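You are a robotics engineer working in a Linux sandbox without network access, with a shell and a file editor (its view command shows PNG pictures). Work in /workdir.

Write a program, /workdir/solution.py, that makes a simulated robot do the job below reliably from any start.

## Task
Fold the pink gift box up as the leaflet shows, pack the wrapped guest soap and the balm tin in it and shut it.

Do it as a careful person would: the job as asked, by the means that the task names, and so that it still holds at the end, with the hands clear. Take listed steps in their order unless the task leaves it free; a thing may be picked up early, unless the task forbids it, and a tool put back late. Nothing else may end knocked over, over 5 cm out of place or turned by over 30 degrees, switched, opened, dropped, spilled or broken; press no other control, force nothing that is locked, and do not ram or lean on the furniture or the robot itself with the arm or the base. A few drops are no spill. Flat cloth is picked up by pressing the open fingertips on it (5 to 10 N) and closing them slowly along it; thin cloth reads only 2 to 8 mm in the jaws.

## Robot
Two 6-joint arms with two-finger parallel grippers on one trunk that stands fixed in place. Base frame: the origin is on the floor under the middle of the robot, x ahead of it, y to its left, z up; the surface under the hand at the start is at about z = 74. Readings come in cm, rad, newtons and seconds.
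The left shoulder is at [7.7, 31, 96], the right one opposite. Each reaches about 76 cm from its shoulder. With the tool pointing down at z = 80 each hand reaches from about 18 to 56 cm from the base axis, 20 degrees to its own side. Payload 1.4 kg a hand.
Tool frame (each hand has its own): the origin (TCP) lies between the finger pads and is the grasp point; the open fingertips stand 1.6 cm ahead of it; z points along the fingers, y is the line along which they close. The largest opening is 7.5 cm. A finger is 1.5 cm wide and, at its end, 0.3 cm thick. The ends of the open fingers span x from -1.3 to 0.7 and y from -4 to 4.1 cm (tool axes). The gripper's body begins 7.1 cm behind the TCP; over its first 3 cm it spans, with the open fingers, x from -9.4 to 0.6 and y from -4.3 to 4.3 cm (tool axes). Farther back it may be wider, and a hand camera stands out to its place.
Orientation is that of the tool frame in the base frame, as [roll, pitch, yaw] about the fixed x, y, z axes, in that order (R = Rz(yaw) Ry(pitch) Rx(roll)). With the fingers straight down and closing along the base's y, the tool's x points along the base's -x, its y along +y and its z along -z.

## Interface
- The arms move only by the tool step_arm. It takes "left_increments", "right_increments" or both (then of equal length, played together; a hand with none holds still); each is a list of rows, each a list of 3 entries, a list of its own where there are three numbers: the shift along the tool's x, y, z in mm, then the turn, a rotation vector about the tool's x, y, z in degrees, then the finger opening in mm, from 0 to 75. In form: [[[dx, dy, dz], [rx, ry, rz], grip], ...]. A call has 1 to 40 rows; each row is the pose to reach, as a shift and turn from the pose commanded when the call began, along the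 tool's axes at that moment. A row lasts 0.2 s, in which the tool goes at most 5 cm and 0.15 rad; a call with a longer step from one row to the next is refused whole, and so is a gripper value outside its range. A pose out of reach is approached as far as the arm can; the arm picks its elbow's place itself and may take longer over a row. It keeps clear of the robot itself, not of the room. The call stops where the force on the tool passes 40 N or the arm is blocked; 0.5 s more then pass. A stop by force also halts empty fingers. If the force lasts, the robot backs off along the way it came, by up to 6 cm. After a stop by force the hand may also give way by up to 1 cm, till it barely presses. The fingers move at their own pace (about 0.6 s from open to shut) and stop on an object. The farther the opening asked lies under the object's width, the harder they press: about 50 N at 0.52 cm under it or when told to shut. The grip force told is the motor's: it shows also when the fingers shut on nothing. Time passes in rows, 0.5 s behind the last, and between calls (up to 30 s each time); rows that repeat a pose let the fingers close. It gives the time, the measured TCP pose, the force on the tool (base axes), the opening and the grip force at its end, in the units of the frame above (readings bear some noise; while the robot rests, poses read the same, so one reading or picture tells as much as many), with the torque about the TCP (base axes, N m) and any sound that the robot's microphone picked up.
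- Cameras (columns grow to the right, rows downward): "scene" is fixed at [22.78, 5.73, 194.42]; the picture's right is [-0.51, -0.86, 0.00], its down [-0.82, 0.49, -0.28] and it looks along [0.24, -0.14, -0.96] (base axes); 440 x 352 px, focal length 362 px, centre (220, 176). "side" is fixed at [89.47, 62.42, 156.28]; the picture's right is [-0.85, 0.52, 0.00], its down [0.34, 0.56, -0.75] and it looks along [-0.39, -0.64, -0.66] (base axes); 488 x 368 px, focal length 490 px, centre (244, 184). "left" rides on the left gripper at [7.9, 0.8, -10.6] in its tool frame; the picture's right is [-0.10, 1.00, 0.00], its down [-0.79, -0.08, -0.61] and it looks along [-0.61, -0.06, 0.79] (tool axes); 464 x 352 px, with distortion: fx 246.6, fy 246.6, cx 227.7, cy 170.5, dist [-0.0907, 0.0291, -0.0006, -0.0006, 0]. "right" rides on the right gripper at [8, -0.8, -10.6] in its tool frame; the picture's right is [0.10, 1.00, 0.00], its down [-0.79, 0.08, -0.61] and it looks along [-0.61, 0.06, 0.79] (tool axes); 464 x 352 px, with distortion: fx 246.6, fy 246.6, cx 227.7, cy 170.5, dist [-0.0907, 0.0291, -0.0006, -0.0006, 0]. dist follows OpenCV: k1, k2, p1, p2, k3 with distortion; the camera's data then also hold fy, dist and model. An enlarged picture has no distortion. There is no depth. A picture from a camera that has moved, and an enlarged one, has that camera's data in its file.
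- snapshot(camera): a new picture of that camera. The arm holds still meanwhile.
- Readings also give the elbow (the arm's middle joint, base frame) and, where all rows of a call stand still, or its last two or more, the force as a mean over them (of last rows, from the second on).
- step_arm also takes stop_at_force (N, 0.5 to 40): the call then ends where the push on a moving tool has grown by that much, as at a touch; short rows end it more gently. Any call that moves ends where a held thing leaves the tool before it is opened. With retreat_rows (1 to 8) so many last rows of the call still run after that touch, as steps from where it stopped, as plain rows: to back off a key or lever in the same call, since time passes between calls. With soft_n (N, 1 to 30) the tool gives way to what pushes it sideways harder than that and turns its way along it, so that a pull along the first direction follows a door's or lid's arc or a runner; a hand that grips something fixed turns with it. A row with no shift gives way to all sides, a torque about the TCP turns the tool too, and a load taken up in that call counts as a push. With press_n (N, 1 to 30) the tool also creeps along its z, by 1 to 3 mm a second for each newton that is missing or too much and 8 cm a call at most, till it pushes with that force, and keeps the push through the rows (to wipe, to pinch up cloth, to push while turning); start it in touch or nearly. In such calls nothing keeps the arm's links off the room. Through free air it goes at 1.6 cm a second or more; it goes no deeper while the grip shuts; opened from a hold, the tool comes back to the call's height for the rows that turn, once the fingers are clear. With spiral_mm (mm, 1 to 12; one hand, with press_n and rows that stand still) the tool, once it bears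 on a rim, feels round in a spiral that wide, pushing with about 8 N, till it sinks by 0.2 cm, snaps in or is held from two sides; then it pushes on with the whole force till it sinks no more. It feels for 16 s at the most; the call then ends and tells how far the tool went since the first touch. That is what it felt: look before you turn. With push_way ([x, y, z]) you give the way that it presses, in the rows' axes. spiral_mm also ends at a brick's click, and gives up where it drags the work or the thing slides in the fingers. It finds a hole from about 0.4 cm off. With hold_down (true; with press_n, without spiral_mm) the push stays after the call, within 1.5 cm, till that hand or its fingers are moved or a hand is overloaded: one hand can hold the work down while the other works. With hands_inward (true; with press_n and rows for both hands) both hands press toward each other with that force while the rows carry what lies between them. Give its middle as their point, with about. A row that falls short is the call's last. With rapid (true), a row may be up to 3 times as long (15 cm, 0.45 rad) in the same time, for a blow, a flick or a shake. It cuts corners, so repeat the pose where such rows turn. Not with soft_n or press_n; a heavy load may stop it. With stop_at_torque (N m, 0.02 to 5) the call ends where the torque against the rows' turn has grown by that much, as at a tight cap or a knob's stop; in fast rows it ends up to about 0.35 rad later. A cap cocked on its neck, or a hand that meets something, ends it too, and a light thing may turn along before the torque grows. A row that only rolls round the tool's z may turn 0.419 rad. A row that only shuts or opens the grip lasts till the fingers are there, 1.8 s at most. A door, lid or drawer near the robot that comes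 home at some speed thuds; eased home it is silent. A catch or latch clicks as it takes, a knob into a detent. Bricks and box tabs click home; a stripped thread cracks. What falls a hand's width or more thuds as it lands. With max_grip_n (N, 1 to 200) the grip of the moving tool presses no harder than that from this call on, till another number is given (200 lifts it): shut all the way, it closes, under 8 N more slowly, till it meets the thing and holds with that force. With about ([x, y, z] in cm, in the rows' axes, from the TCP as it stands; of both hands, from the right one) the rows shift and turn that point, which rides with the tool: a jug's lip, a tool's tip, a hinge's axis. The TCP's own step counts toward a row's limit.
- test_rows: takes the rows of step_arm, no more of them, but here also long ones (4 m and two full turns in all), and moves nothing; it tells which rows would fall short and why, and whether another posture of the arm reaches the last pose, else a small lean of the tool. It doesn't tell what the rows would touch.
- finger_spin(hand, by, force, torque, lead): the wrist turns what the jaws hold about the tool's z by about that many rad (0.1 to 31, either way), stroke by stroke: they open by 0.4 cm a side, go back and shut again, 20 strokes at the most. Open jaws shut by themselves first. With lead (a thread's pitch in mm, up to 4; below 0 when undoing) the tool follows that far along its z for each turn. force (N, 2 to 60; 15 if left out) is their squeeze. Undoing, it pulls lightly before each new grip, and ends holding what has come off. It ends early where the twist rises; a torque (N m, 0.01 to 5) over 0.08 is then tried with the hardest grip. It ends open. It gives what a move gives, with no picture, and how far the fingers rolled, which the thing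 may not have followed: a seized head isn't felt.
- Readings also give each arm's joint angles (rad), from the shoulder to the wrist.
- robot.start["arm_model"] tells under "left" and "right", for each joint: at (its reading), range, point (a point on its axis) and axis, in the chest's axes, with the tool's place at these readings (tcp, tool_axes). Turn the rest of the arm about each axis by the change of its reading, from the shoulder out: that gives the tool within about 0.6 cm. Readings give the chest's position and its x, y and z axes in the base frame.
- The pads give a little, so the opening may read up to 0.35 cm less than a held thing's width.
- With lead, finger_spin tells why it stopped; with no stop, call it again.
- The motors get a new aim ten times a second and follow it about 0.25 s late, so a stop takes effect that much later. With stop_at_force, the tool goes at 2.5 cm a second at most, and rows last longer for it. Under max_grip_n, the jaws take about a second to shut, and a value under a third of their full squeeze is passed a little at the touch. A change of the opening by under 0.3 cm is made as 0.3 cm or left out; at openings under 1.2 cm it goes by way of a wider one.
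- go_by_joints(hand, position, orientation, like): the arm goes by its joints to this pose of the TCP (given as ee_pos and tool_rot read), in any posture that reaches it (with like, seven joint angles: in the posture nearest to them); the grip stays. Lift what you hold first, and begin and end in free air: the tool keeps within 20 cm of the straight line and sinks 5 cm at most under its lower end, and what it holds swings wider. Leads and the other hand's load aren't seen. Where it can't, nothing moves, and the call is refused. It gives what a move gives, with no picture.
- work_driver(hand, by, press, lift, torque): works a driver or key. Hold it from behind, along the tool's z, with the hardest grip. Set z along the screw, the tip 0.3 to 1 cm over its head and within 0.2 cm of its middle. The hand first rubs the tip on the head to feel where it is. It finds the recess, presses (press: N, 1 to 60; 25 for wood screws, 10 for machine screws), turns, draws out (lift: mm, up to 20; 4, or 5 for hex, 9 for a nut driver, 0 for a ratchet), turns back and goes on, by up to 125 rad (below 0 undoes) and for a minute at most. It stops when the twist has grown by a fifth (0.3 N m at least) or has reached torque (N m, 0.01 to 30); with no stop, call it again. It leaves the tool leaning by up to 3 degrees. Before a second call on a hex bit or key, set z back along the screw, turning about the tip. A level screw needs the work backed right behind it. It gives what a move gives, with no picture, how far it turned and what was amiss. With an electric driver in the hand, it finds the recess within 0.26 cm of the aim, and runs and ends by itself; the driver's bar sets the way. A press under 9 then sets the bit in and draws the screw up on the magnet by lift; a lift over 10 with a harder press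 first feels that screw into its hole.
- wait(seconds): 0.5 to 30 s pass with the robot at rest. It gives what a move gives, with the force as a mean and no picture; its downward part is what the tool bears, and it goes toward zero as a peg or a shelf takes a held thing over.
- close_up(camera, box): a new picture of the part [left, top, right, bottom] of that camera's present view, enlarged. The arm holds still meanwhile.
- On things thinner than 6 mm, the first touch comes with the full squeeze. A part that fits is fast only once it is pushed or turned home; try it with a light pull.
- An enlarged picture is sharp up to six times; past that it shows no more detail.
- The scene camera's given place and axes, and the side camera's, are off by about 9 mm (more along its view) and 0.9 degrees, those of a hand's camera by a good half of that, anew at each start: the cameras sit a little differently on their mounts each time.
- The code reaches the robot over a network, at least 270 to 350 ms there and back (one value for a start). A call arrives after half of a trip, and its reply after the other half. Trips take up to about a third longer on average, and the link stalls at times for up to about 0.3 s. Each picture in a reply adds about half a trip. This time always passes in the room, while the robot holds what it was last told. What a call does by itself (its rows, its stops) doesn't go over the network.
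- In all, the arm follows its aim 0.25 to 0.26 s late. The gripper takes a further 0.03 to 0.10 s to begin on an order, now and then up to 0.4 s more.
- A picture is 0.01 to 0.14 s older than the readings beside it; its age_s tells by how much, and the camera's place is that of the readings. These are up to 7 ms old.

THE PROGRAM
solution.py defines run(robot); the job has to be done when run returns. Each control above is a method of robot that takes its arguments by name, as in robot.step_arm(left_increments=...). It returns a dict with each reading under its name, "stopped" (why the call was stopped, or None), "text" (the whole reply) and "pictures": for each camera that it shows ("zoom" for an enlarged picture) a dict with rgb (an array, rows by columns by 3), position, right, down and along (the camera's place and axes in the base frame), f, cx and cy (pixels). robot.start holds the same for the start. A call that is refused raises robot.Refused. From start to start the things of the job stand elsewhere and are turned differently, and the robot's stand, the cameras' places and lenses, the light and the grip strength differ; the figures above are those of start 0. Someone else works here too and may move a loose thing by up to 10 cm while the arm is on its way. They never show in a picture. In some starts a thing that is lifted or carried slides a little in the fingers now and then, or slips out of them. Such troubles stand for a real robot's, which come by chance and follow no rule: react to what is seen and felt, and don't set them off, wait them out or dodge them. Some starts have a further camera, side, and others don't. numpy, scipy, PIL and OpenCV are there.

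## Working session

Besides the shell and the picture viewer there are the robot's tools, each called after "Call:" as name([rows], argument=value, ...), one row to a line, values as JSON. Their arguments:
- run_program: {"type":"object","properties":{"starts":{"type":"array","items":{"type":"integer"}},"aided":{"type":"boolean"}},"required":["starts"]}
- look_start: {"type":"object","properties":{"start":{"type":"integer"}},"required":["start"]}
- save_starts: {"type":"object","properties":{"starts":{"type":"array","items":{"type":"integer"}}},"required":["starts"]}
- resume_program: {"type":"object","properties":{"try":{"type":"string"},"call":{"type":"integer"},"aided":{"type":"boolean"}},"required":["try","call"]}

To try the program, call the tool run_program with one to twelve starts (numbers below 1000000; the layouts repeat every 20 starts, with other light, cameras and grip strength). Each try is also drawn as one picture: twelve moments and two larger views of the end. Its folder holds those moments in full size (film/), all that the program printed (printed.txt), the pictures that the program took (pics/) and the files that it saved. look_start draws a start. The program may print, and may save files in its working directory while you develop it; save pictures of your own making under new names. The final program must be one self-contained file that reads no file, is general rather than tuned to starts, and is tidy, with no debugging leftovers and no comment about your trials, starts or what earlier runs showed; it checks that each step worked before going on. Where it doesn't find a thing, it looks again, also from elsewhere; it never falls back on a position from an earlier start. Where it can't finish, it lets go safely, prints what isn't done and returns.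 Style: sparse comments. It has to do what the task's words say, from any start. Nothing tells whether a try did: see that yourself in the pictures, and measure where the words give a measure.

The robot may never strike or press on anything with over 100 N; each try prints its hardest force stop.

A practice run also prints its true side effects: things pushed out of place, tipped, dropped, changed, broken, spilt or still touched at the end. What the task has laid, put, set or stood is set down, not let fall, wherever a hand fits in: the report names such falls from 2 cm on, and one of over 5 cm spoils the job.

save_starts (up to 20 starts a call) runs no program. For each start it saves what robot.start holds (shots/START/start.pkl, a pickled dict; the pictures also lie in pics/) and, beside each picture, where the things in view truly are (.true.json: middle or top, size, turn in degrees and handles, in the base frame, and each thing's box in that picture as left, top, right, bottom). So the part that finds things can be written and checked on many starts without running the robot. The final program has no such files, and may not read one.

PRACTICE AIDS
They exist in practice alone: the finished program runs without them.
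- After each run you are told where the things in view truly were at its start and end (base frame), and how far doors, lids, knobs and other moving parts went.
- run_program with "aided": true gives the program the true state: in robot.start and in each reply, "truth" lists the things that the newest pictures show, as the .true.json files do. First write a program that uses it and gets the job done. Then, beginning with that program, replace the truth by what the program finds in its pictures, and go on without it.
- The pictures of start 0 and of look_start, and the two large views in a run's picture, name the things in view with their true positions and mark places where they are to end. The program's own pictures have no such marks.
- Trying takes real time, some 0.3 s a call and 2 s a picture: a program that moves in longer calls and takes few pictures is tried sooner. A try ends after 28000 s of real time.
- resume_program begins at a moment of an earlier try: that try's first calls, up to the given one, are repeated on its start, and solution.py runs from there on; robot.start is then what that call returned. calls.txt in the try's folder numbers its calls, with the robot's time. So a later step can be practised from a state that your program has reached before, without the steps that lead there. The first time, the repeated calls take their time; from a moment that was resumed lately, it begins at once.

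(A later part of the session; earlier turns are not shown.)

```bash
cd /workdir; cat src/70_job.py
```

```text
# ---------------------------------------------------------------- handling the box


def paced(poses, grips, paces):
    """Steps along a row of poses, at a pace for each leg."""
    time = np.cumsum([0] + [row_count(A, B, pace, 7) + 1e-6 for A, B, pace in zip(poses, poses[1:], paces)])
    marks = np.interp(np.linspace(0, time[-1], int(time[-1]) + 2)[1:], time, np.arange(len(time))) - 1e-9
    return [Step(blend(poses[int(m)], poses[int(m) + 1], m % 1), grips[int(m) + 1]) for m in marks]


class Task:
    """A hand's ways, and where, how hard and during how many of them the other hand holds the box down."""

    def __init__(self, worker, ways, spots=None, held=None, force=17.0):
        self.worker, self.ways, self.spots, self.held, self.force = worker, ways, spots, held, force


class Bench:
    """Knows the state of the box, moves it about and works on it with both hands."""

    def __init__(self, rig, blank, table):
        self.rig, self.table, self.holds = rig, table, {}
        self.state = self.seen = {**dict.fromkeys(NAMES[1:], 0.0), **blank}
        self.left, self.right = rig.arms
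        self.left.table = self.right.table = table

    def hand(self, k):
        return self.left if k > 0 else self.right

    def expect(self, **changes):
        self.state = {**self.state, **changes}

    def at(self, place):
        return {**self.state, **dict(zip(PLACE, place))}

    def in_the_way(self, arm):
        other = self.rig.other(arm)
        return swept(other, [other.step])

    def go(self, arm, goal):
        """Takes a hand through the air to a step."""
        for margin in 0.5, 1.5, 2.5:
            grip, others = min(arm.step.grip, goal.grip), self.in_the_way(arm) + (0, 0, 0, margin)
            leave, across, arrive = route(arm, arm.step, goal, grip, self.state, others)
            grips = [arm.step.grip] * len(leave) + [grip] * (len(across) - 1) + [goal.grip] * 2
            rows = paced(leave + across + arrive[:1], grips, [1.2] * (len(leave) - 1) + [3.2] * (len(across) + 1))
            if self.rig.play({arm: rows + rows[-1:] * 2}, free=True) and self.settle(arm, arrive[1:], goal):
                return
        raise Trouble('the %s arm could not get where it was sent' % arm.name)

    def has_route(self, arm, goal, other_step):
        try:
            return bool(route(arm, arm.step, goal, 0, self.state, swept(self.rig.other(arm), [other_step]) + (0, 0, 0, 0.5)))
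        except Trouble:
            return False

    def settle(self, arm, poses, goal):
        for _ in range(3):
            if not poses and norm((arm.now() - goal.pose)[:3, 3]) < 0.3:
                break
            if not self.rig.move({arm: [Step(T, goal.grip) for T in poses or [goal.pose]]}, pace=1.2, free=True):
                return False
            poses = []
        return True

    def rest(self, *arms):
        for arm in arms:
            goal = self.rig.rest_pose(arm)
            if norm(goal.pose - arm.step.pose) > 1:
                self.go(arm, goal)

    def go_first(self, arm, goal):
        """Takes a hand to a step, where need be after the other hand has made way."""
        if robot_room(arm, goal.pose[None], goal.grip, self.in_the_way(arm))[2] < 0.6:
            self.rest(self.rig.other(arm))
        self.go(arm, goal)

    def overhead(self, margin):
        points = np.concatenate(panel_corners(self.state) + panel_corners(self.seen))
        centre = (points.min(0) + points.max(0)) / 2
        return self.rig.look_down(centre, margin + 1.8 * norm(points - centre, axis=1).max())

    def track(self, views, free):
        """The state that the views show, and whether it explains them."""
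        tracker = Tracker(views, self.seen, self.state, free, self.table)
        state = tracker.run()
        return state, tracker.misfit(state) < 0.07

    def loose(self):
        """The panels that may have moved since they were last seen."""
        return NAMES[1:]

    def observe(self):
        """Looks at the box from above and from both sides."""
        for margin in 25, 70, 40, 70:
            free = [name for name in self.loose() if abs(self.state[name] - self.seen[name]) > 8]
            glimpse, clear = self.track([self.overhead(margin)], free)
            if clear or margin > 25:
                place = {key: glimpse[key] for key in PLACE}
                self.state, self.seen = {**self.state, **place}, {**self.seen, **place}
            points = np.concatenate(panel_corners(self.state) + panel_corners(self.seen))
            watching = []
            for arm in 2 * sorted(self.rig.arms, key=lambda arm: -arm.step.pose[2, 3]):
                if arm not in watching:
                    try:
                        self.watch(arm, points, -60 * arm.side)
                        watching.append(arm)
                    except Trouble:
                        self.back_off()
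            state, clear = self.track([self.overhead(10), *map(self.rig.look, watching)], self.loose())
            if clear and (abs(place_of(state) - place_of(self.state)) < (6, 6, 25)).all():
                self.state = self.seen = state
                return
        raise Trouble('the box was not seen clearly')

    def watch(self, arm, points, heading, slope=42):
        self.go(arm, watch_step(arm, points, self.state, self.in_the_way(arm), self.rig.scene_pose[:3, 3], heading, slope))

    def has_moved(self, least=0.6):
        """Whether the box is seen from above to have left its place, which is then brought up to date."""
        state, _ = self.track([self.overhead(20)], ['lid'] if self.state['back'] > 50 else [])
        if (abs(place_of(state) - place_of(self.state)) < least * np.array([1, 1, 4])).all():
            return False
        self.state = self.seen = state
        return True

    def confirm(self):
        if self.has_moved():
            raise Trouble('the box has moved')

    def footing(self, places):
        """The room that the box leaves at each place to other things, to the robot and to the table's edge."""
        points = place_points(panel_frames(self.at((0, 0, 0))), RIM_PANEL, np.c_[RIM_UV, 0 * RIM_PANEL])[::5] - TABLE * UP
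        axes = np.array([box_axes(self.at(place)) for place in places])
        points, floor = spread(axes, points), spread(axes, OUTLINES[0])
        return np.min([self.table.gap(points, 1.0).min(1) / 3, (points[..., 0].min(1) - 9) / 3,
                       block_gap(points, BEAM).min(1) / 2, (1 - self.table.outside(0, floor).max(1)) / 3], 0)

    def between(self, place):
        """States on a way to a place that bows away from other things."""
        now = place_of(self.state)
        t = np.linspace(0, 1, 5 + int(abs(place[2] - now[2]) / 15))[:, None]
        bows = cuboid((0, -3, 3, -6), (0, -3, 3, -6, -9), (0,))
        ways = now + t * (place - now) + np.sin(np.pi * t) * bows[:, None]
        room = self.footing(ways.reshape(-1, 3)).reshape(len(bows), -1)
        room -= min(0, room[0, 0], room[0, -1])
        return [self.at(p) for p in ways[np.argmin(strain(room.T) + 0.01 * np.sum(bows ** 2, 1))]]

    def drag(self, place):
        """Slides the blank toward a place with a fingertip of each hand."""
        now = place_of(self.state)
        legs = np.ceil(abs(place[2] - now[2]) / 52)
        if legs > 1:
            stops = cuboid(range(28, 46, 2), range(-30, -5, 3), (now[2] + (place[2] - now[2]) / legs,))
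            room = [self.footing(np.r_[np.linspace(now, stop, 5)[1:], np.linspace(stop, place, 5)[1:]]) for stop in stops]
            place = stops[np.argmin(strain(np.transpose(room)) + 0.01 * np.sum((stops[:, :2] - (38, -21)) ** 2, 1))]
        states = self.between(place + (0, 0, np.clip(place[2] - now[2], -9, 9)))
        spots = np.array([(0, 19), (0, -19), (0, 12), (0, -12), (0, 0), (-9, 11), (-9, -11), (-9, 0),
                          (9, 11), (9, -11), (9, 0), (18, 4), (18, -4), (26, 0)])
        spots = spots[spots[:, 0] <= (0 if self.state['back'] > 5 else 30)]
        spots = spots[spots[:, 0] >= (0 if self.state['front'] > 5 else -30)]
        tracks = np.array([apply(box_axes(state), np.c_[spots, np.zeros(len(spots))]) for state in states])
        overhang = np.maximum(0, 2 + self.table.outside(0, tracks).max(0))
        awkward = [np.maximum(0, norm(tracks - arm.shoulder, axis=-1).max(0) - 60) + np.maximum(0, 27 - tracks[..., 0].min(0))
                   + 3 * overhang for arm in self.rig.arms]
        apart = tracks[:, :, None] - tracks[:, None]
        score = (2 * np.minimum(norm(apart[0], axis=-1), 26) + np.minimum(apart[..., 1].min(0), 16)
                 - 3 * (awkward[0][:, None] + awkward[1]))
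        best = (-np.inf, None)
        for pair in np.argsort(-score, axis=None)[:8]:
            paths, others, least = {}, None, np.inf
            for arm, i in zip(self.rig.arms, np.unravel_index(pair, score.shape)):
                paths[arm], room = choose(arm, drag_ways(states, spots[i]), others)
                others, least = swept(arm, paths[arm][::2]), min(least, room.min())
            if least > best[0]:
                least -= not self.has_route(self.right, paths[self.right][0], paths[self.left][0])
            best = max(best, (least, paths), key=lambda option: option[0])
            if least > 0.7:
                break
        self.go_first(self.left, best[1][self.left][0])
        self.go(self.right, best[1][self.right][0])
        self.confirm()
        self.state = self.at(place)
        self.must(best[1], pace=1.0)

    def carry(self, place):
        """Slides the box toward a place by its front wall, as far as one grip will do."""
        states = self.between(place)
        states[1:] = [{**state, 'front': 90} for state in states[1:]]
        poses = np.array([np.concatenate([wall_grips(state, v) for v in (-4, 0, 4)]) for state in states])
        options = []
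        for arm in self.rig.arms:
            room = np.array([rooms(arm, p, 2.5, [state]) for p, state in zip(poses, states)])
            room = np.minimum.accumulate(np.minimum(room, rooms(arm, off_wall(states[0]) @ poses[0], 2.5, states[:1])))
            worth = np.arange(len(states))[:, None] / len(states) - 3 * strain(room.transpose(1, 0, 2))
            n, i = np.unravel_index(np.argmax(worth[1:]), worth[1:].shape)
            options.append((worth[n + 1, i], arm, poses[:n + 2, i]))
        _, arm, poses = max(options, key=lambda option: option[0])
        self.rest(self.rig.other(arm))
        self.go(arm, Step(off_wall(self.state) @ poses[0], 2.5))
        self.confirm()
        self.must({arm: [Step(poses[0], 2.5)]}, pace=1.0)
        self.must({arm: [Step(poses[0], 0)]}, hold=4)
        self.state = states[len(poses) - 1]
        self.must({arm: [Step(T) for T in poses]}, pace=1.2, turn=4, hold=2)
        self.must({arm: [*[Step(poses[-1], 2.5)] * 4, Step(off_wall(self.state) @ poses[-1])]})

    def plan(self, task):
        """The worker's steps, the holder's step and the room that they leave."""
        steps, room = choose(task.worker, task.ways)
        if task.spots is None:
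            return steps, None, room
        states = sorted((way.states[0] for way in task.ways[:task.held]), key=lambda state: sum(state.values()))
        states = list({tuple(round(state[name] / 25) for name in NAMES[1:]): state for state in states}.values())
        holder, pinch = self.rig.other(task.worker), np.ndim(task.spots) == 1
        way, options = (pinch_way if pinch else hold_way)(states, task.spots, task.force), []
        for turn in range(3):
            if turn:
                steps, room = choose(task.worker, task.ways, swept(holder, [hold]), task.held)
            others = swept(task.worker, steps[:task.held])
            (hold,), hold_room = choose(holder, [way if pinch or not turn else varied(way, hold.pose)], others)
            options.append((steps, hold, np.r_[room, hold_room]))
            if hold_room.min() > 0.8:
                break
        return min(options, key=lambda option: strain(option[2].min(0)))

    def ease(self, tasks, place):
        """The least room that the tasks have with the box at a place."""
        return min((self.plan(task)[2] + (0, 0, 0.25, 0.5)).min() for task in tasks(self.at(place)))

    def station(self, tasks, usual):
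        """A place near the usual one at which the tasks have room, and that room."""
        offsets = cuboid(range(-8, 9, 2), range(-12, 13, 3), range(-36, 37, 12))
        places = usual + offsets
        cost = 0.12 * np.sum((offsets / (4, 6, 14)) ** 2, 1) + strain(self.footing(places)[None])
        keep = np.argsort(cost)[:220]
        places, cost = places[keep], cost[keep]
        moves = np.array([box_axes(self.at(place)) for place in places]) @ inv(box_axes(self.at(places[0])))
        for task in tasks(self.at(places[0])):
            steps = self.plan(task)[0][::3]
            room = robot_room(task.worker, (moves[:, None] @ [step.pose for step in steps]).reshape(-1, 4, 4), 4.0, None)
            cost += 0.3 * strain(room.reshape(3, len(places), -1).min(2))
        best = (-np.inf, None)
        for attempt in range(20):
            place = places[np.argmin(cost)]
            room = min(self.ease(tasks, place), self.footing([place])[0])
            best = max(best, (room - 0.02 * norm((place - usual) / (4, 6, 14)), place), key=lambda option: option[0])
            if room > 0.6 or attempt > 5 and best[0] > 0.28:
                break
            cost += np.exp(-np.sum(((places - place) / (3, 4, 14)) ** 2, 1)) * (1 + 100 * (places == place).all(1))
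        return best

    def bring(self, tasks, usual):
        """Moves the box till the tasks have room."""
        goal, close = None, 0
        for _ in range(9):
            now = place_of(self.state)
            room = self.ease(tasks, now) if abs(now[2] - usual[2]) < 42 else -9
            if room > 0.5 and (abs(now - usual) < (9, 13, 12)).all():
                return
            if goal is None:
                best, goal = self.station(tasks, np.array(usual, float))
            close += sum((abs(now - goal) < near).all() for near in ((2.5, 2.5, 8), (0.8, 1, 3)))
            if room > best - 0.15 or room > 0.5 and abs(now[2] - goal[2]) < 9 or close > 1:
                return
            (self.carry if self.state['front'] > 50 else self.drag)(goal)
            self.observe()
        raise Trouble('the box could not be moved into reach')

    def must(self, paths, **options):
        """Moves the hands; card that slips out from between the fingers is no reason to stop."""
        for _ in range(3):
            if self.rig.move(paths, **options):
                return
            if 'left the tool' not in self.rig.stopped or 'max_grip_n' in options:
                break
            paths = {arm: path[-1:] for arm, path in paths.items()}
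        raise Trouble('a move was cut short')

    def begin(self, task):
        """Plans a task, brings both hands to it and holds the box down; returns the worker's steps."""
        holder = self.rig.other(task.worker)
        steps, hold, _ = self.plan(task)
        if np.ndim(task.spots) == 2:
            path = [Step(shift(z=2.5) @ hold.pose, 0), Step(hold.pose), hold]
            self.leave = [Step(hold.pose), Step(shift(*1.5 * (UP - hold.pose[:3, 2])) @ hold.pose)]
        else:
            T = on_panel(self.state, 'front', 0, 0) @ inv(on_panel({**self.state, 'front': 89.3}, 'front', 0, 0)) @ hold.pose
            hold.grip = 0
            path = [Step(off_wall(self.state) @ T, 2.5), Step(T), *[Step(T, 0)] * 4, Step(hold.pose), hold]
            self.leave = [Step(hold.pose), *[Step(hold.pose, 2)] * 3, Step(shift(z=3.6) @ hold.pose)]
        self.go_first(holder, path[0])
        self.confirm()
        self.holds = {holder: hold}
        self.must({holder: path[1:]}, pace=0.8)
        if np.ndim(task.spots) == 1:
            self.expect(front=89.3)
        before = box_axes(self.state)
        if self.has_moved(0.3):
            steps = [step.placed(box_axes(self.state) @ inv(before)) for step in steps]
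            if norm((box_axes(self.state) - before) * (15, 15, 0, 1)) > 4:
                raise Trouble('the box has moved')
        self.go(task.worker, steps[0])
        return steps[1:]

    def follow(self, worker, steps, pace=0.8, feel=False):
        """Plays the worker's steps, and takes them back if it is held up; with feel, its push grows where it lags."""
        scale, trail = 1.0, [Step(worker.now(), worker.step.grip)]
        for step in steps:
            step = Step(step.pose, step.grip, scale * step.force, scale * step.torque)
            level = step.force * (1, 1, 0)
            brace = -level * max(0, 1 - 4 / (norm(level) + 1e-6))
            paths = {holder: [hold.push(brace, hold.pose[:3, 3])] for holder, hold in self.holds.items()}
            try:
                self.must({worker: [step], **paths}, pace=pace, hold=0)
                lag = (step.pose - worker.now())[:3, 3]
                if norm(lag) > 4.5 or worker.width > step.grip + 1.5:
                    raise Trouble('the %s hand was held up' % worker.name)
            except Trouble:
                self.state = {**self.seen, **{key: self.state[key] for key in PLACE}}
                self.rig.move({worker: [Step(worker.now(), worker.width + 0.2)] + trail[::-1]}, pace=pace)
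                raise
            trail.append(Step(worker.now(), max(step.grip, worker.width)))
            if feel and norm(step.force) > 1:
                way = step.force / norm(step.force)
                lead = (worker.told(step.pose, step.force, step.torque) - worker.told(step.pose, 0 * UP, 0 * UP))[:3, 3]
                scale = np.clip(scale + 0.5 * (lag @ way) / max(lead @ way, 1.5), 0.6, 1.4)

    def let_go(self):
        for holder in self.holds:
            self.must({holder: self.leave})
        self.holds = {}

    def work(self, task, feel=False, **result):
        steps = self.begin(task)
        self.expect(**result)
        self.follow(task.worker, steps, feel=feel)
        self.let_go()

    def back_off(self):
        """Takes both hands clear after a motion was cut short."""
        for holder in self.holds:
            self.rig.move({holder: self.leave})
        self.holds = {}
        for arm in self.rig.arms:
            grip = min(arm.width + 1.2, 7.5) if arm.width > arm.step.grip + 0.15 else arm.step.grip
            self.rig.play({arm: [Step(arm.now(), grip)] * 4})
            path = way_out(arm, arm.now(), grip, self.state, self.in_the_way(arm))
            self.rig.move({arm: [Step(T) for T in path]}, pace=1.0, hold=2, free=True)
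```

```bash
cd /workdir; cat src/35_track.py; cat t42.py; tail -c 1500 runs/091_start14/log.txt; cat runs/091_start14/printed.txt | tail -5
```

```text
# ---------------------------------------------------------------- seeing the box in any state of folding

def make_creases():
    """For each point of the rim, the panel whose crease it lies on; 0 for a cut edge."""
    crease = np.zeros(len(RIM_PANEL), int)
    for i, (parent, pivot, axis, outline) in list(enumerate(PANELS.values()))[1:]:
        along, across = np.array(axis), np.array([-axis[1], axis[0]])
        ends = [p @ along for p in np.array(outline) if abs((p - pivot) @ across) < 0.01]
        crease[np.isin(RIM_PANEL, (i, NAMES.index(parent))) & (abs((RIM_UV - pivot) @ across) < 0.01)
               & (RIM_UV @ along > min(ends) - 0.1) & (RIM_UV @ along < max(ends) + 0.1)] = i
    return crease


RIM_CREASE = make_creases()
EDGE = np.nonzero((RIM_CREASE != RIM_PANEL) | (RIM_PANEL == 0))[0]


class Sight:
    """What a view tells about the box: where card is, and how sharply the picture changes across any line."""

    def __init__(self, view, clutter):
        self.view, self.start = view, view.T
        R, G, B = cv2.split(cv2.GaussianBlur(np.float32(view.rgb), (0, 0), 0.7) + 12)
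        red, clear = np.log(R / G), view.hidden == 0
        gate = np.clip((np.log(B / G) + 0.3) / 0.15, 0, 1) * np.clip((0.95 - red) / 0.2, 0, 1) * np.clip((R - B) / 6, 0, 1)
        card = cv2.morphologyEx(np.clip((red - 0.12) / 0.14, 0, 1) * gate, cv2.MORPH_CLOSE, disc(1))
        outlines = cv2.findContours(np.uint8(card > 0.5), cv2.RETR_EXTERNAL, cv2.CHAIN_APPROX_SIMPLE)[0]
        enclosed = cv2.drawContours(np.zeros_like(card), outlines, -1, 1, -1)
        self.evidence = np.maximum(2 * card - 1, enclosed - 1) * np.clip((R - 30) / 20, 0, 1) * clear
        self.evidence[clutter & (self.evidence > 0)] = 0
        dx, dy = (cv2.Sobel(np.dstack([np.log(R + 10), 1.5 * red]), -1, *d, scale=1 / 8) for d in ((1, 0), (0, 1)))
        near = cv2.dilate(card, disc(2)) * cv2.erode(np.uint8(clear), disc(1))
        relief = np.dstack([(a * b).sum(2) for a, b in ((dx, dx), (dx, dy), (dy, dy))])
        relief *= (near / (relief[..., 0] + relief[..., 2] + 0.04 ** 2))[..., None]
        self.fine, self.wide = (cv2.GaussianBlur(relief, (0, 0), blur) for blur in (0.8, 2.0))

    @staticmethod
    def across(relief, px, normal):
        xx, xy, yy = np.moveaxis(sample(relief, px), -1, 0)
        return xx * normal[..., 0] ** 2 + 2 * xy * normal[..., 0] * normal[..., 1] + yy * normal[..., 1] ** 2

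    def edges(self, state, which):
        """For many states, the rim's points in their panels and in the picture, their normals and their visible lengths."""
        view, frames, panel = self.view, panel_frames(state).reshape(-1, len(NAMES), 4, 4), RIM_PANEL[which]
        eyes = (inv(frames) @ view.T[:, 3])[..., :3]
        uv, out, eye = RIM_UV[which], RIM_OUT[which], eyes[:, panel]
        cut_shows = (np.sum((eye[..., :2] - uv) * out, -1) > 0) & (RIM_CREASE[which] == 0)
        local = np.dstack([uv + 0 * eye[..., :2], np.where(cut_shows, 0, np.sign(eye[..., 2]) * CARD / 2)])
        axes = frames[:, panel, :3]
        points = np.sum(axes[..., :3] * local[:, :, None], -1) + axes[..., 3]
        px = view.project(points)
        along = view.project(points + 0.05 * (axes[..., 1] * out[:, :1] - axes[..., 0] * out[:, 1:])) - px
        length = norm(along, axis=-1) + 1e-9
        rays, shown = np.float32(np.swapaxes(points - view.T[:3, 3], 1, 2)), view.shows(points)
        short = 1 - 0.35 / norm(rays, axis=1)
        for i, (normals, limits) in enumerate(BOUNDS):
            d, e = np.float32(np.swapaxes(frames[:, i, :3, :3], 1, 2)) @ rays, np.float32(eyes[:, i, :, None])
            t = -e[:, 2] / (d[:, 2] + 1e-9)
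            beyond = np.float32(normals) @ (e[:, :2] + t[:, None] * d[:, :2]) - np.float32(limits)[:, None]
            shown &= (beyond.max(1) > 0.1) | (t < 0) | (t > short) | (panel == i) | (RIM_CREASE[which] == i) & (i > 0)
        fold = np.sum(axes[..., 2] * frames[..., :3, 2][:, RIM_CREASE[which]], -1)
        sharp = np.where(RIM_CREASE[which] > 0, np.clip(0.9 - fold, 0, 0.5), 1)
        return local, px, along[..., ::-1] * (1, -1) / length[..., None], 10 * length * shown * sharp

    def shadow(self, corners):
        """The pixels that panels with these corners cover."""
        mask = np.zeros(self.evidence.shape, np.uint8)
        for outline in np.split(np.int32(8 * self.view.project(corners).clip(-2000, 2000)), CORNER_SPLITS):
            cv2.fillConvexPoly(mask, outline, 1, shift=3)
        return mask

    def score(self, state):
        """How well each of many states agrees with the picture."""
        _, px, normal, length = self.edges(state, EDGE[::2])
        sharp = np.minimum(self.across(self.wide, px, normal), 0.55)
        cover = [cv2.sumElems(self.evidence * self.shadow(corners))[0] for corners in all_corners(state)]
        return 2 * np.sum(length * (sharp - 0.25), 1) / 0.3 + np.array(cover) / 4

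    def match(self, state, reach):
        """Pairs the edges that should show with those found; returns their misfit, as a function, and their weights."""
        local, px, normal, length = (a[0] for a in self.edges(state, EDGE))
        keep = (length > 0.3) | (length == length.max())
        panel, local, px, normal = RIM_PANEL[EDGE][keep], local[keep], px[keep], normal[keep]
        steps = np.arange(-reach - 1, reach + 2)
        sharp = self.across(self.fine, px[:, None] + steps[:, None] * normal[:, None], normal[:, None])
        best = steps[np.argmax(sharp * (1 - 0.5 * (steps / (reach + 1)) ** 2), 1)]
        peak = np.maximum(sharp - 0.5 * sharp.max(1, keepdims=True), 0) * (abs(steps - best[:, None]) <= 3) + 1e-9
        seen = px + (peak @ steps / peak.sum(1))[:, None] * normal

        def error(frames, x):
            return np.sum((self.view.project(place_points(frames, panel, local), self.start @ nudge(x)) - seen) * normal, 1)

        return error, np.clip(sharp.max(1) / 0.4 - 0.4, 0, 1) * np.minimum(length[keep] / 4, 1)


CORNER_PANEL = np.repeat(np.arange(len(NAMES)), [len(outline) for outline in OUTLINES])
CORNER_SPLITS = np.nonzero(np.diff(CORNER_PANEL))[0] + 1


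def all_corners(state):
    frames = panel_frames(state).reshape(-1, len(NAMES), 4, 4)[:, CORNER_PANEL, :3]
    return np.sum(frames[..., :3] * np.concatenate(OUTLINES)[:, None], -1) + frames[..., 3]


class Tracker:
    """Finds the state of the box in a view from above and others, given the last one seen and the one expected."""

    def __init__(self, views, seen, expected, free, table=None):
        self.sights = [Sight(view, table.covers(view) if table else False) for view in views]
        self.seen, self.expected, self.free = seen, expected, free
        self.slips = np.zeros((len(views), 6))

    def best(self, states):
        score = sum(sight.score(states) for sight in self.sights)
        for name in self.free:
            odd = np.minimum(abs(states[name] - self.expected[name]), 3 + abs(states[name] - self.seen[name]))
            score = score - 8 * np.log1p((odd / 8) ** 2)
        i = np.argmax(score)
        return score[i], {key: float(value[i] if np.ndim(value) else value) for key, value in states.items()}

    def slide(self, state, yaws, reach):
        """The state moved to where its shadow covers the card seen from above best."""
        sight, floor = self.sights[0], box_axes(state)[:3, 3]
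        evidence, best = cv2.resize(sight.evidence, None, fx=0.25, fy=0.25, interpolation=cv2.INTER_AREA), (-np.inf,)
        pad = int(reach * sight.view.f / sight.view.depth(floor) / 4) + 1
        evidence = cv2.copyMakeBorder(evidence, *[pad] * 4, cv2.BORDER_CONSTANT, value=-0.2)
        for yaw, corners in zip(yaws, all_corners({**state, 'yaw': yaws})):
            shape = cv2.resize(np.float32(sight.shadow(corners)), None, fx=0.25, fy=0.25, interpolation=cv2.INTER_AREA)
            _, top, _, at = cv2.minMaxLoc(cv2.matchTemplate(evidence, shape, cv2.TM_CCORR))
            best = max(best, (top - 0.2 * abs(yaw - state['yaw']), yaw, at))
        x, y, _ = sight.view.on_plane(sight.view.project(floor) + 4 * (np.array(best[2]) - pad), TABLE)[0]
        return {**state, 'x': x, 'y': y, 'yaw': best[1]}

    def scan(self, state, names):
        for name in names:
            low = -4 if name in ('front', 'back', 'outerL', 'outerR') else -28
            state = self.best({**state, name: np.r_[state[name], np.arange(low, 112, 7)]})[1]
        return state

    def scan_chains(self, state, changed):
        """Tries all shapes of a side that was rolled, and of the lid with its tuck."""
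        first, second, _ = cuboid(range(0, 91, 10), range(0, 101, 10), (0,)).T
        for root, *rest in ('outerL', 'topL', 'innerL'), ('outerR', 'topR', 'innerR'), ('lid', 'tuck'):
            if set(rest) & set(changed):
                state = self.best({**state, root: np.r_[state[root], first], **{name: np.r_[state[name], second] for name in rest}})[1]
        return state

    def refine(self, state, reaches):
        keys, start = [*PLACE, *self.free], state
        sigma = np.r_[3, 3, 10, [10] * len(self.free), [0.02] * 3, [0.0002] * 3, ([0.3] * 3 + [0.012] * 3) * (len(self.sights) - 1)]
        x = np.r_[np.zeros(len(keys)), self.slips.ravel()]

        def unpack(x):
            return {**start, **{key: start[key] + d for key, d in zip(keys, x)}}, x[len(keys):].reshape(-1, 6)

        def error(x):
            state, slips = unpack(x)
            frames = panel_frames(state)
            return np.concatenate([error(frames, slip) for error, slip in zip(errors, slips)])

        for reach in reaches:
            errors, weights = zip(*(sight.match(state, reach) for sight in self.sights))
            x, _ = robust_fit(error, np.concatenate(weights), x, sigma, 0.4 + reach / 4, 1)
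            state, self.slips = unpack(x)
            for sight, slip in zip(self.sights, self.slips):
                sight.view.T = sight.start @ nudge(slip)
        return state

    def scan_place(self, state, size):
        steps = np.r_[cuboid(range(-2, 3), range(-2, 3), (0,)), cuboid(range(-1, 2), range(-1, 2), (-4, 4))] * size
        return self.best({**state, **{key: state[key] + d for key, d in zip(PLACE, steps.T)}})[1]

    def run(self):
        seen, expected = self.seen, self.expected
        changed = [name for name in self.free if abs(expected[name] - seen[name]) > 8]
        yaws = np.arange(min(seen['yaw'], expected['yaw']) - 36, max(seen['yaw'], expected['yaw']) + 37, 3)
        starts = []
        for state in [expected] + [{**expected, **{name: seen[name] for name in changed}}] * bool(changed):
            moved = self.slide(state, yaws, 25)
            starts += [state, self.slide(moved, moved['yaw'] + np.arange(-3, 3.1, 1), 3)]
        state = self.best({key: np.array([start[key] for start in starts]) for key in expected})[1]
        for size, reaches in (0.9, (7, 4)), (0.5, (4, 3)):
            state = self.scan(self.scan_chains(self.scan_place(state, size), changed), self.free)
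            state = self.refine(self.scan_place(state, size / 2), reaches)
        for top, inner in ('topL', 'innerL'), ('topR', 'innerR'):
            if top in self.free:
                state[top] = state[inner] = (state[top] + state[inner]) / 2
        flat = ['floor']
        for name in self.free:
            if PANELS[name][0] in flat and state[name] < 10:
                flat.append(name)
        self.free = [name for name in self.free if name not in flat]
        return self.refine({**state, **dict.fromkeys(flat[1:], 0.0)}, (3,)) if flat[1:] else state

    def misfit(self, state):
        """How much of the card seen from above is at odds with the state, as a share of all; gifts may hide the floor."""
        sight = self.sights[0]
        floor = sight.view.project(apply(box_axes(state), cuboid((-5.6, 5.6), (-8, 8), (0, 2.5))))
        shadow, card = sight.shadow(all_corners(state)[0]), sight.evidence > 0.5
        card &= np.any([blob for blob in blobs(cv2.erode(np.uint8(card), disc(2)), 200) if shadow[blob].any()] + [shadow], 0)
        odd = (sight.evidence < -0.5) & (cv2.erode(shadow, disc(2)) > 0) | card & (cv2.dilate(shadow, disc(3)) == 0)
        return (cv2.fillConvexPoly(np.uint8(odd), cv2.convexHull(np.int32(floor)), 0).sum() + 100) / (card.sum() + 100)


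from t41 import *
rows=[]
for f in sys.argv[1:]:
    a,b=f.split('/'); a=a.replace('_','_start'); d,vs,st,tr=one(f'runs/{a}/obs_{b}.pkl',True)
    sc=lambda s:[round(float(x.score(s)[0])) for x in tr.sights]
    print(f,d['tag'],'\n est',diff(st,{},5),sc(st),'\n tru',diff(d['truth'],{},5),sc(d['truth']))
    rows.append(np.hstack([draw(v,st,(0,255,0)) for v in vs]))
cv2.imwrite('v/a.png', np.vstack(rows)[...,::-1])
cal x=32.3 y=-4.5 yaw=26.8 gauge [-0.39 -0.52  0.    0.    0.    0.01] n 49
# raise_wall back drag [  39.  -15. -100.] 
  => x=35.9 y=-16.7 yaw=5.7 [n63 t120]
drag [  39.  -15. -100.] 
  => x=34.7 y=-19.4 yaw=-25.4 [n76 t155]
drag [  39.  -15. -100.] 
  => x=35.5 y=-22.2 yaw=-56.3 [n91 t193]
drag [  39.  -15. -100.] 
  => x=36.9 y=-15.3 yaw=-90.2 [n106 t235]
room [1.1 2.2 2.  2.5] [1.3 4.2 2.  1.8] -0 -0 -0 -0 0 1 1 -0 -0 -0 -0 -0 -0 0 1 2 5 17 34 56 77 99 72 44 44 lag1.0 
  => back=44 lid=4 [n148 t326]
# crease_wall back room [1.3 2.  2.  0.7] [0.9 2.9 1.7 0.9] 44 62 75 90 102 114 128 138 lag0.6 143 lag0.5 146/4 147/-6 147/-15 147/-25 147/-12 147/-8 147/-8 lag0.6 150 153 154 135 108 90 90 90 lag1.1 
  => back=90 lid=-8 tuck=-1 beL=-24 beR=-24 y=-13.6 [n194 t438]
# raise_wall front drag [ 41. -13. -62.] 
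  => back=84 x=39.4 yaw=-66.5 [n209 t505]
room [1.8 2.5 0.4 0.9] [1.2 0.7 0.4 0.8] 0 0 0 0 1 1 1 1 1 1 1 1 1 4 4 7 15 18 32 38 60 88 65 43 43 lag1.5 
  => front=43 [n250 t600]
# crease_wall front room [1.8 2.8 1.2 0.9] [1.4 1.3 0.9 0.8] 43 56 74 93 101 115 129 137 lag1.0 141 lag0.8 143 143 133 93 84 84 84 lag1.0 
   err285  UNCLEAR
   err291  UNCLEAR
   err297  UNCLEAR
   err303  UNCLEARFAILED the box was not seen clearly crease_wall front t=708 n=303 cpu=117 {}
```

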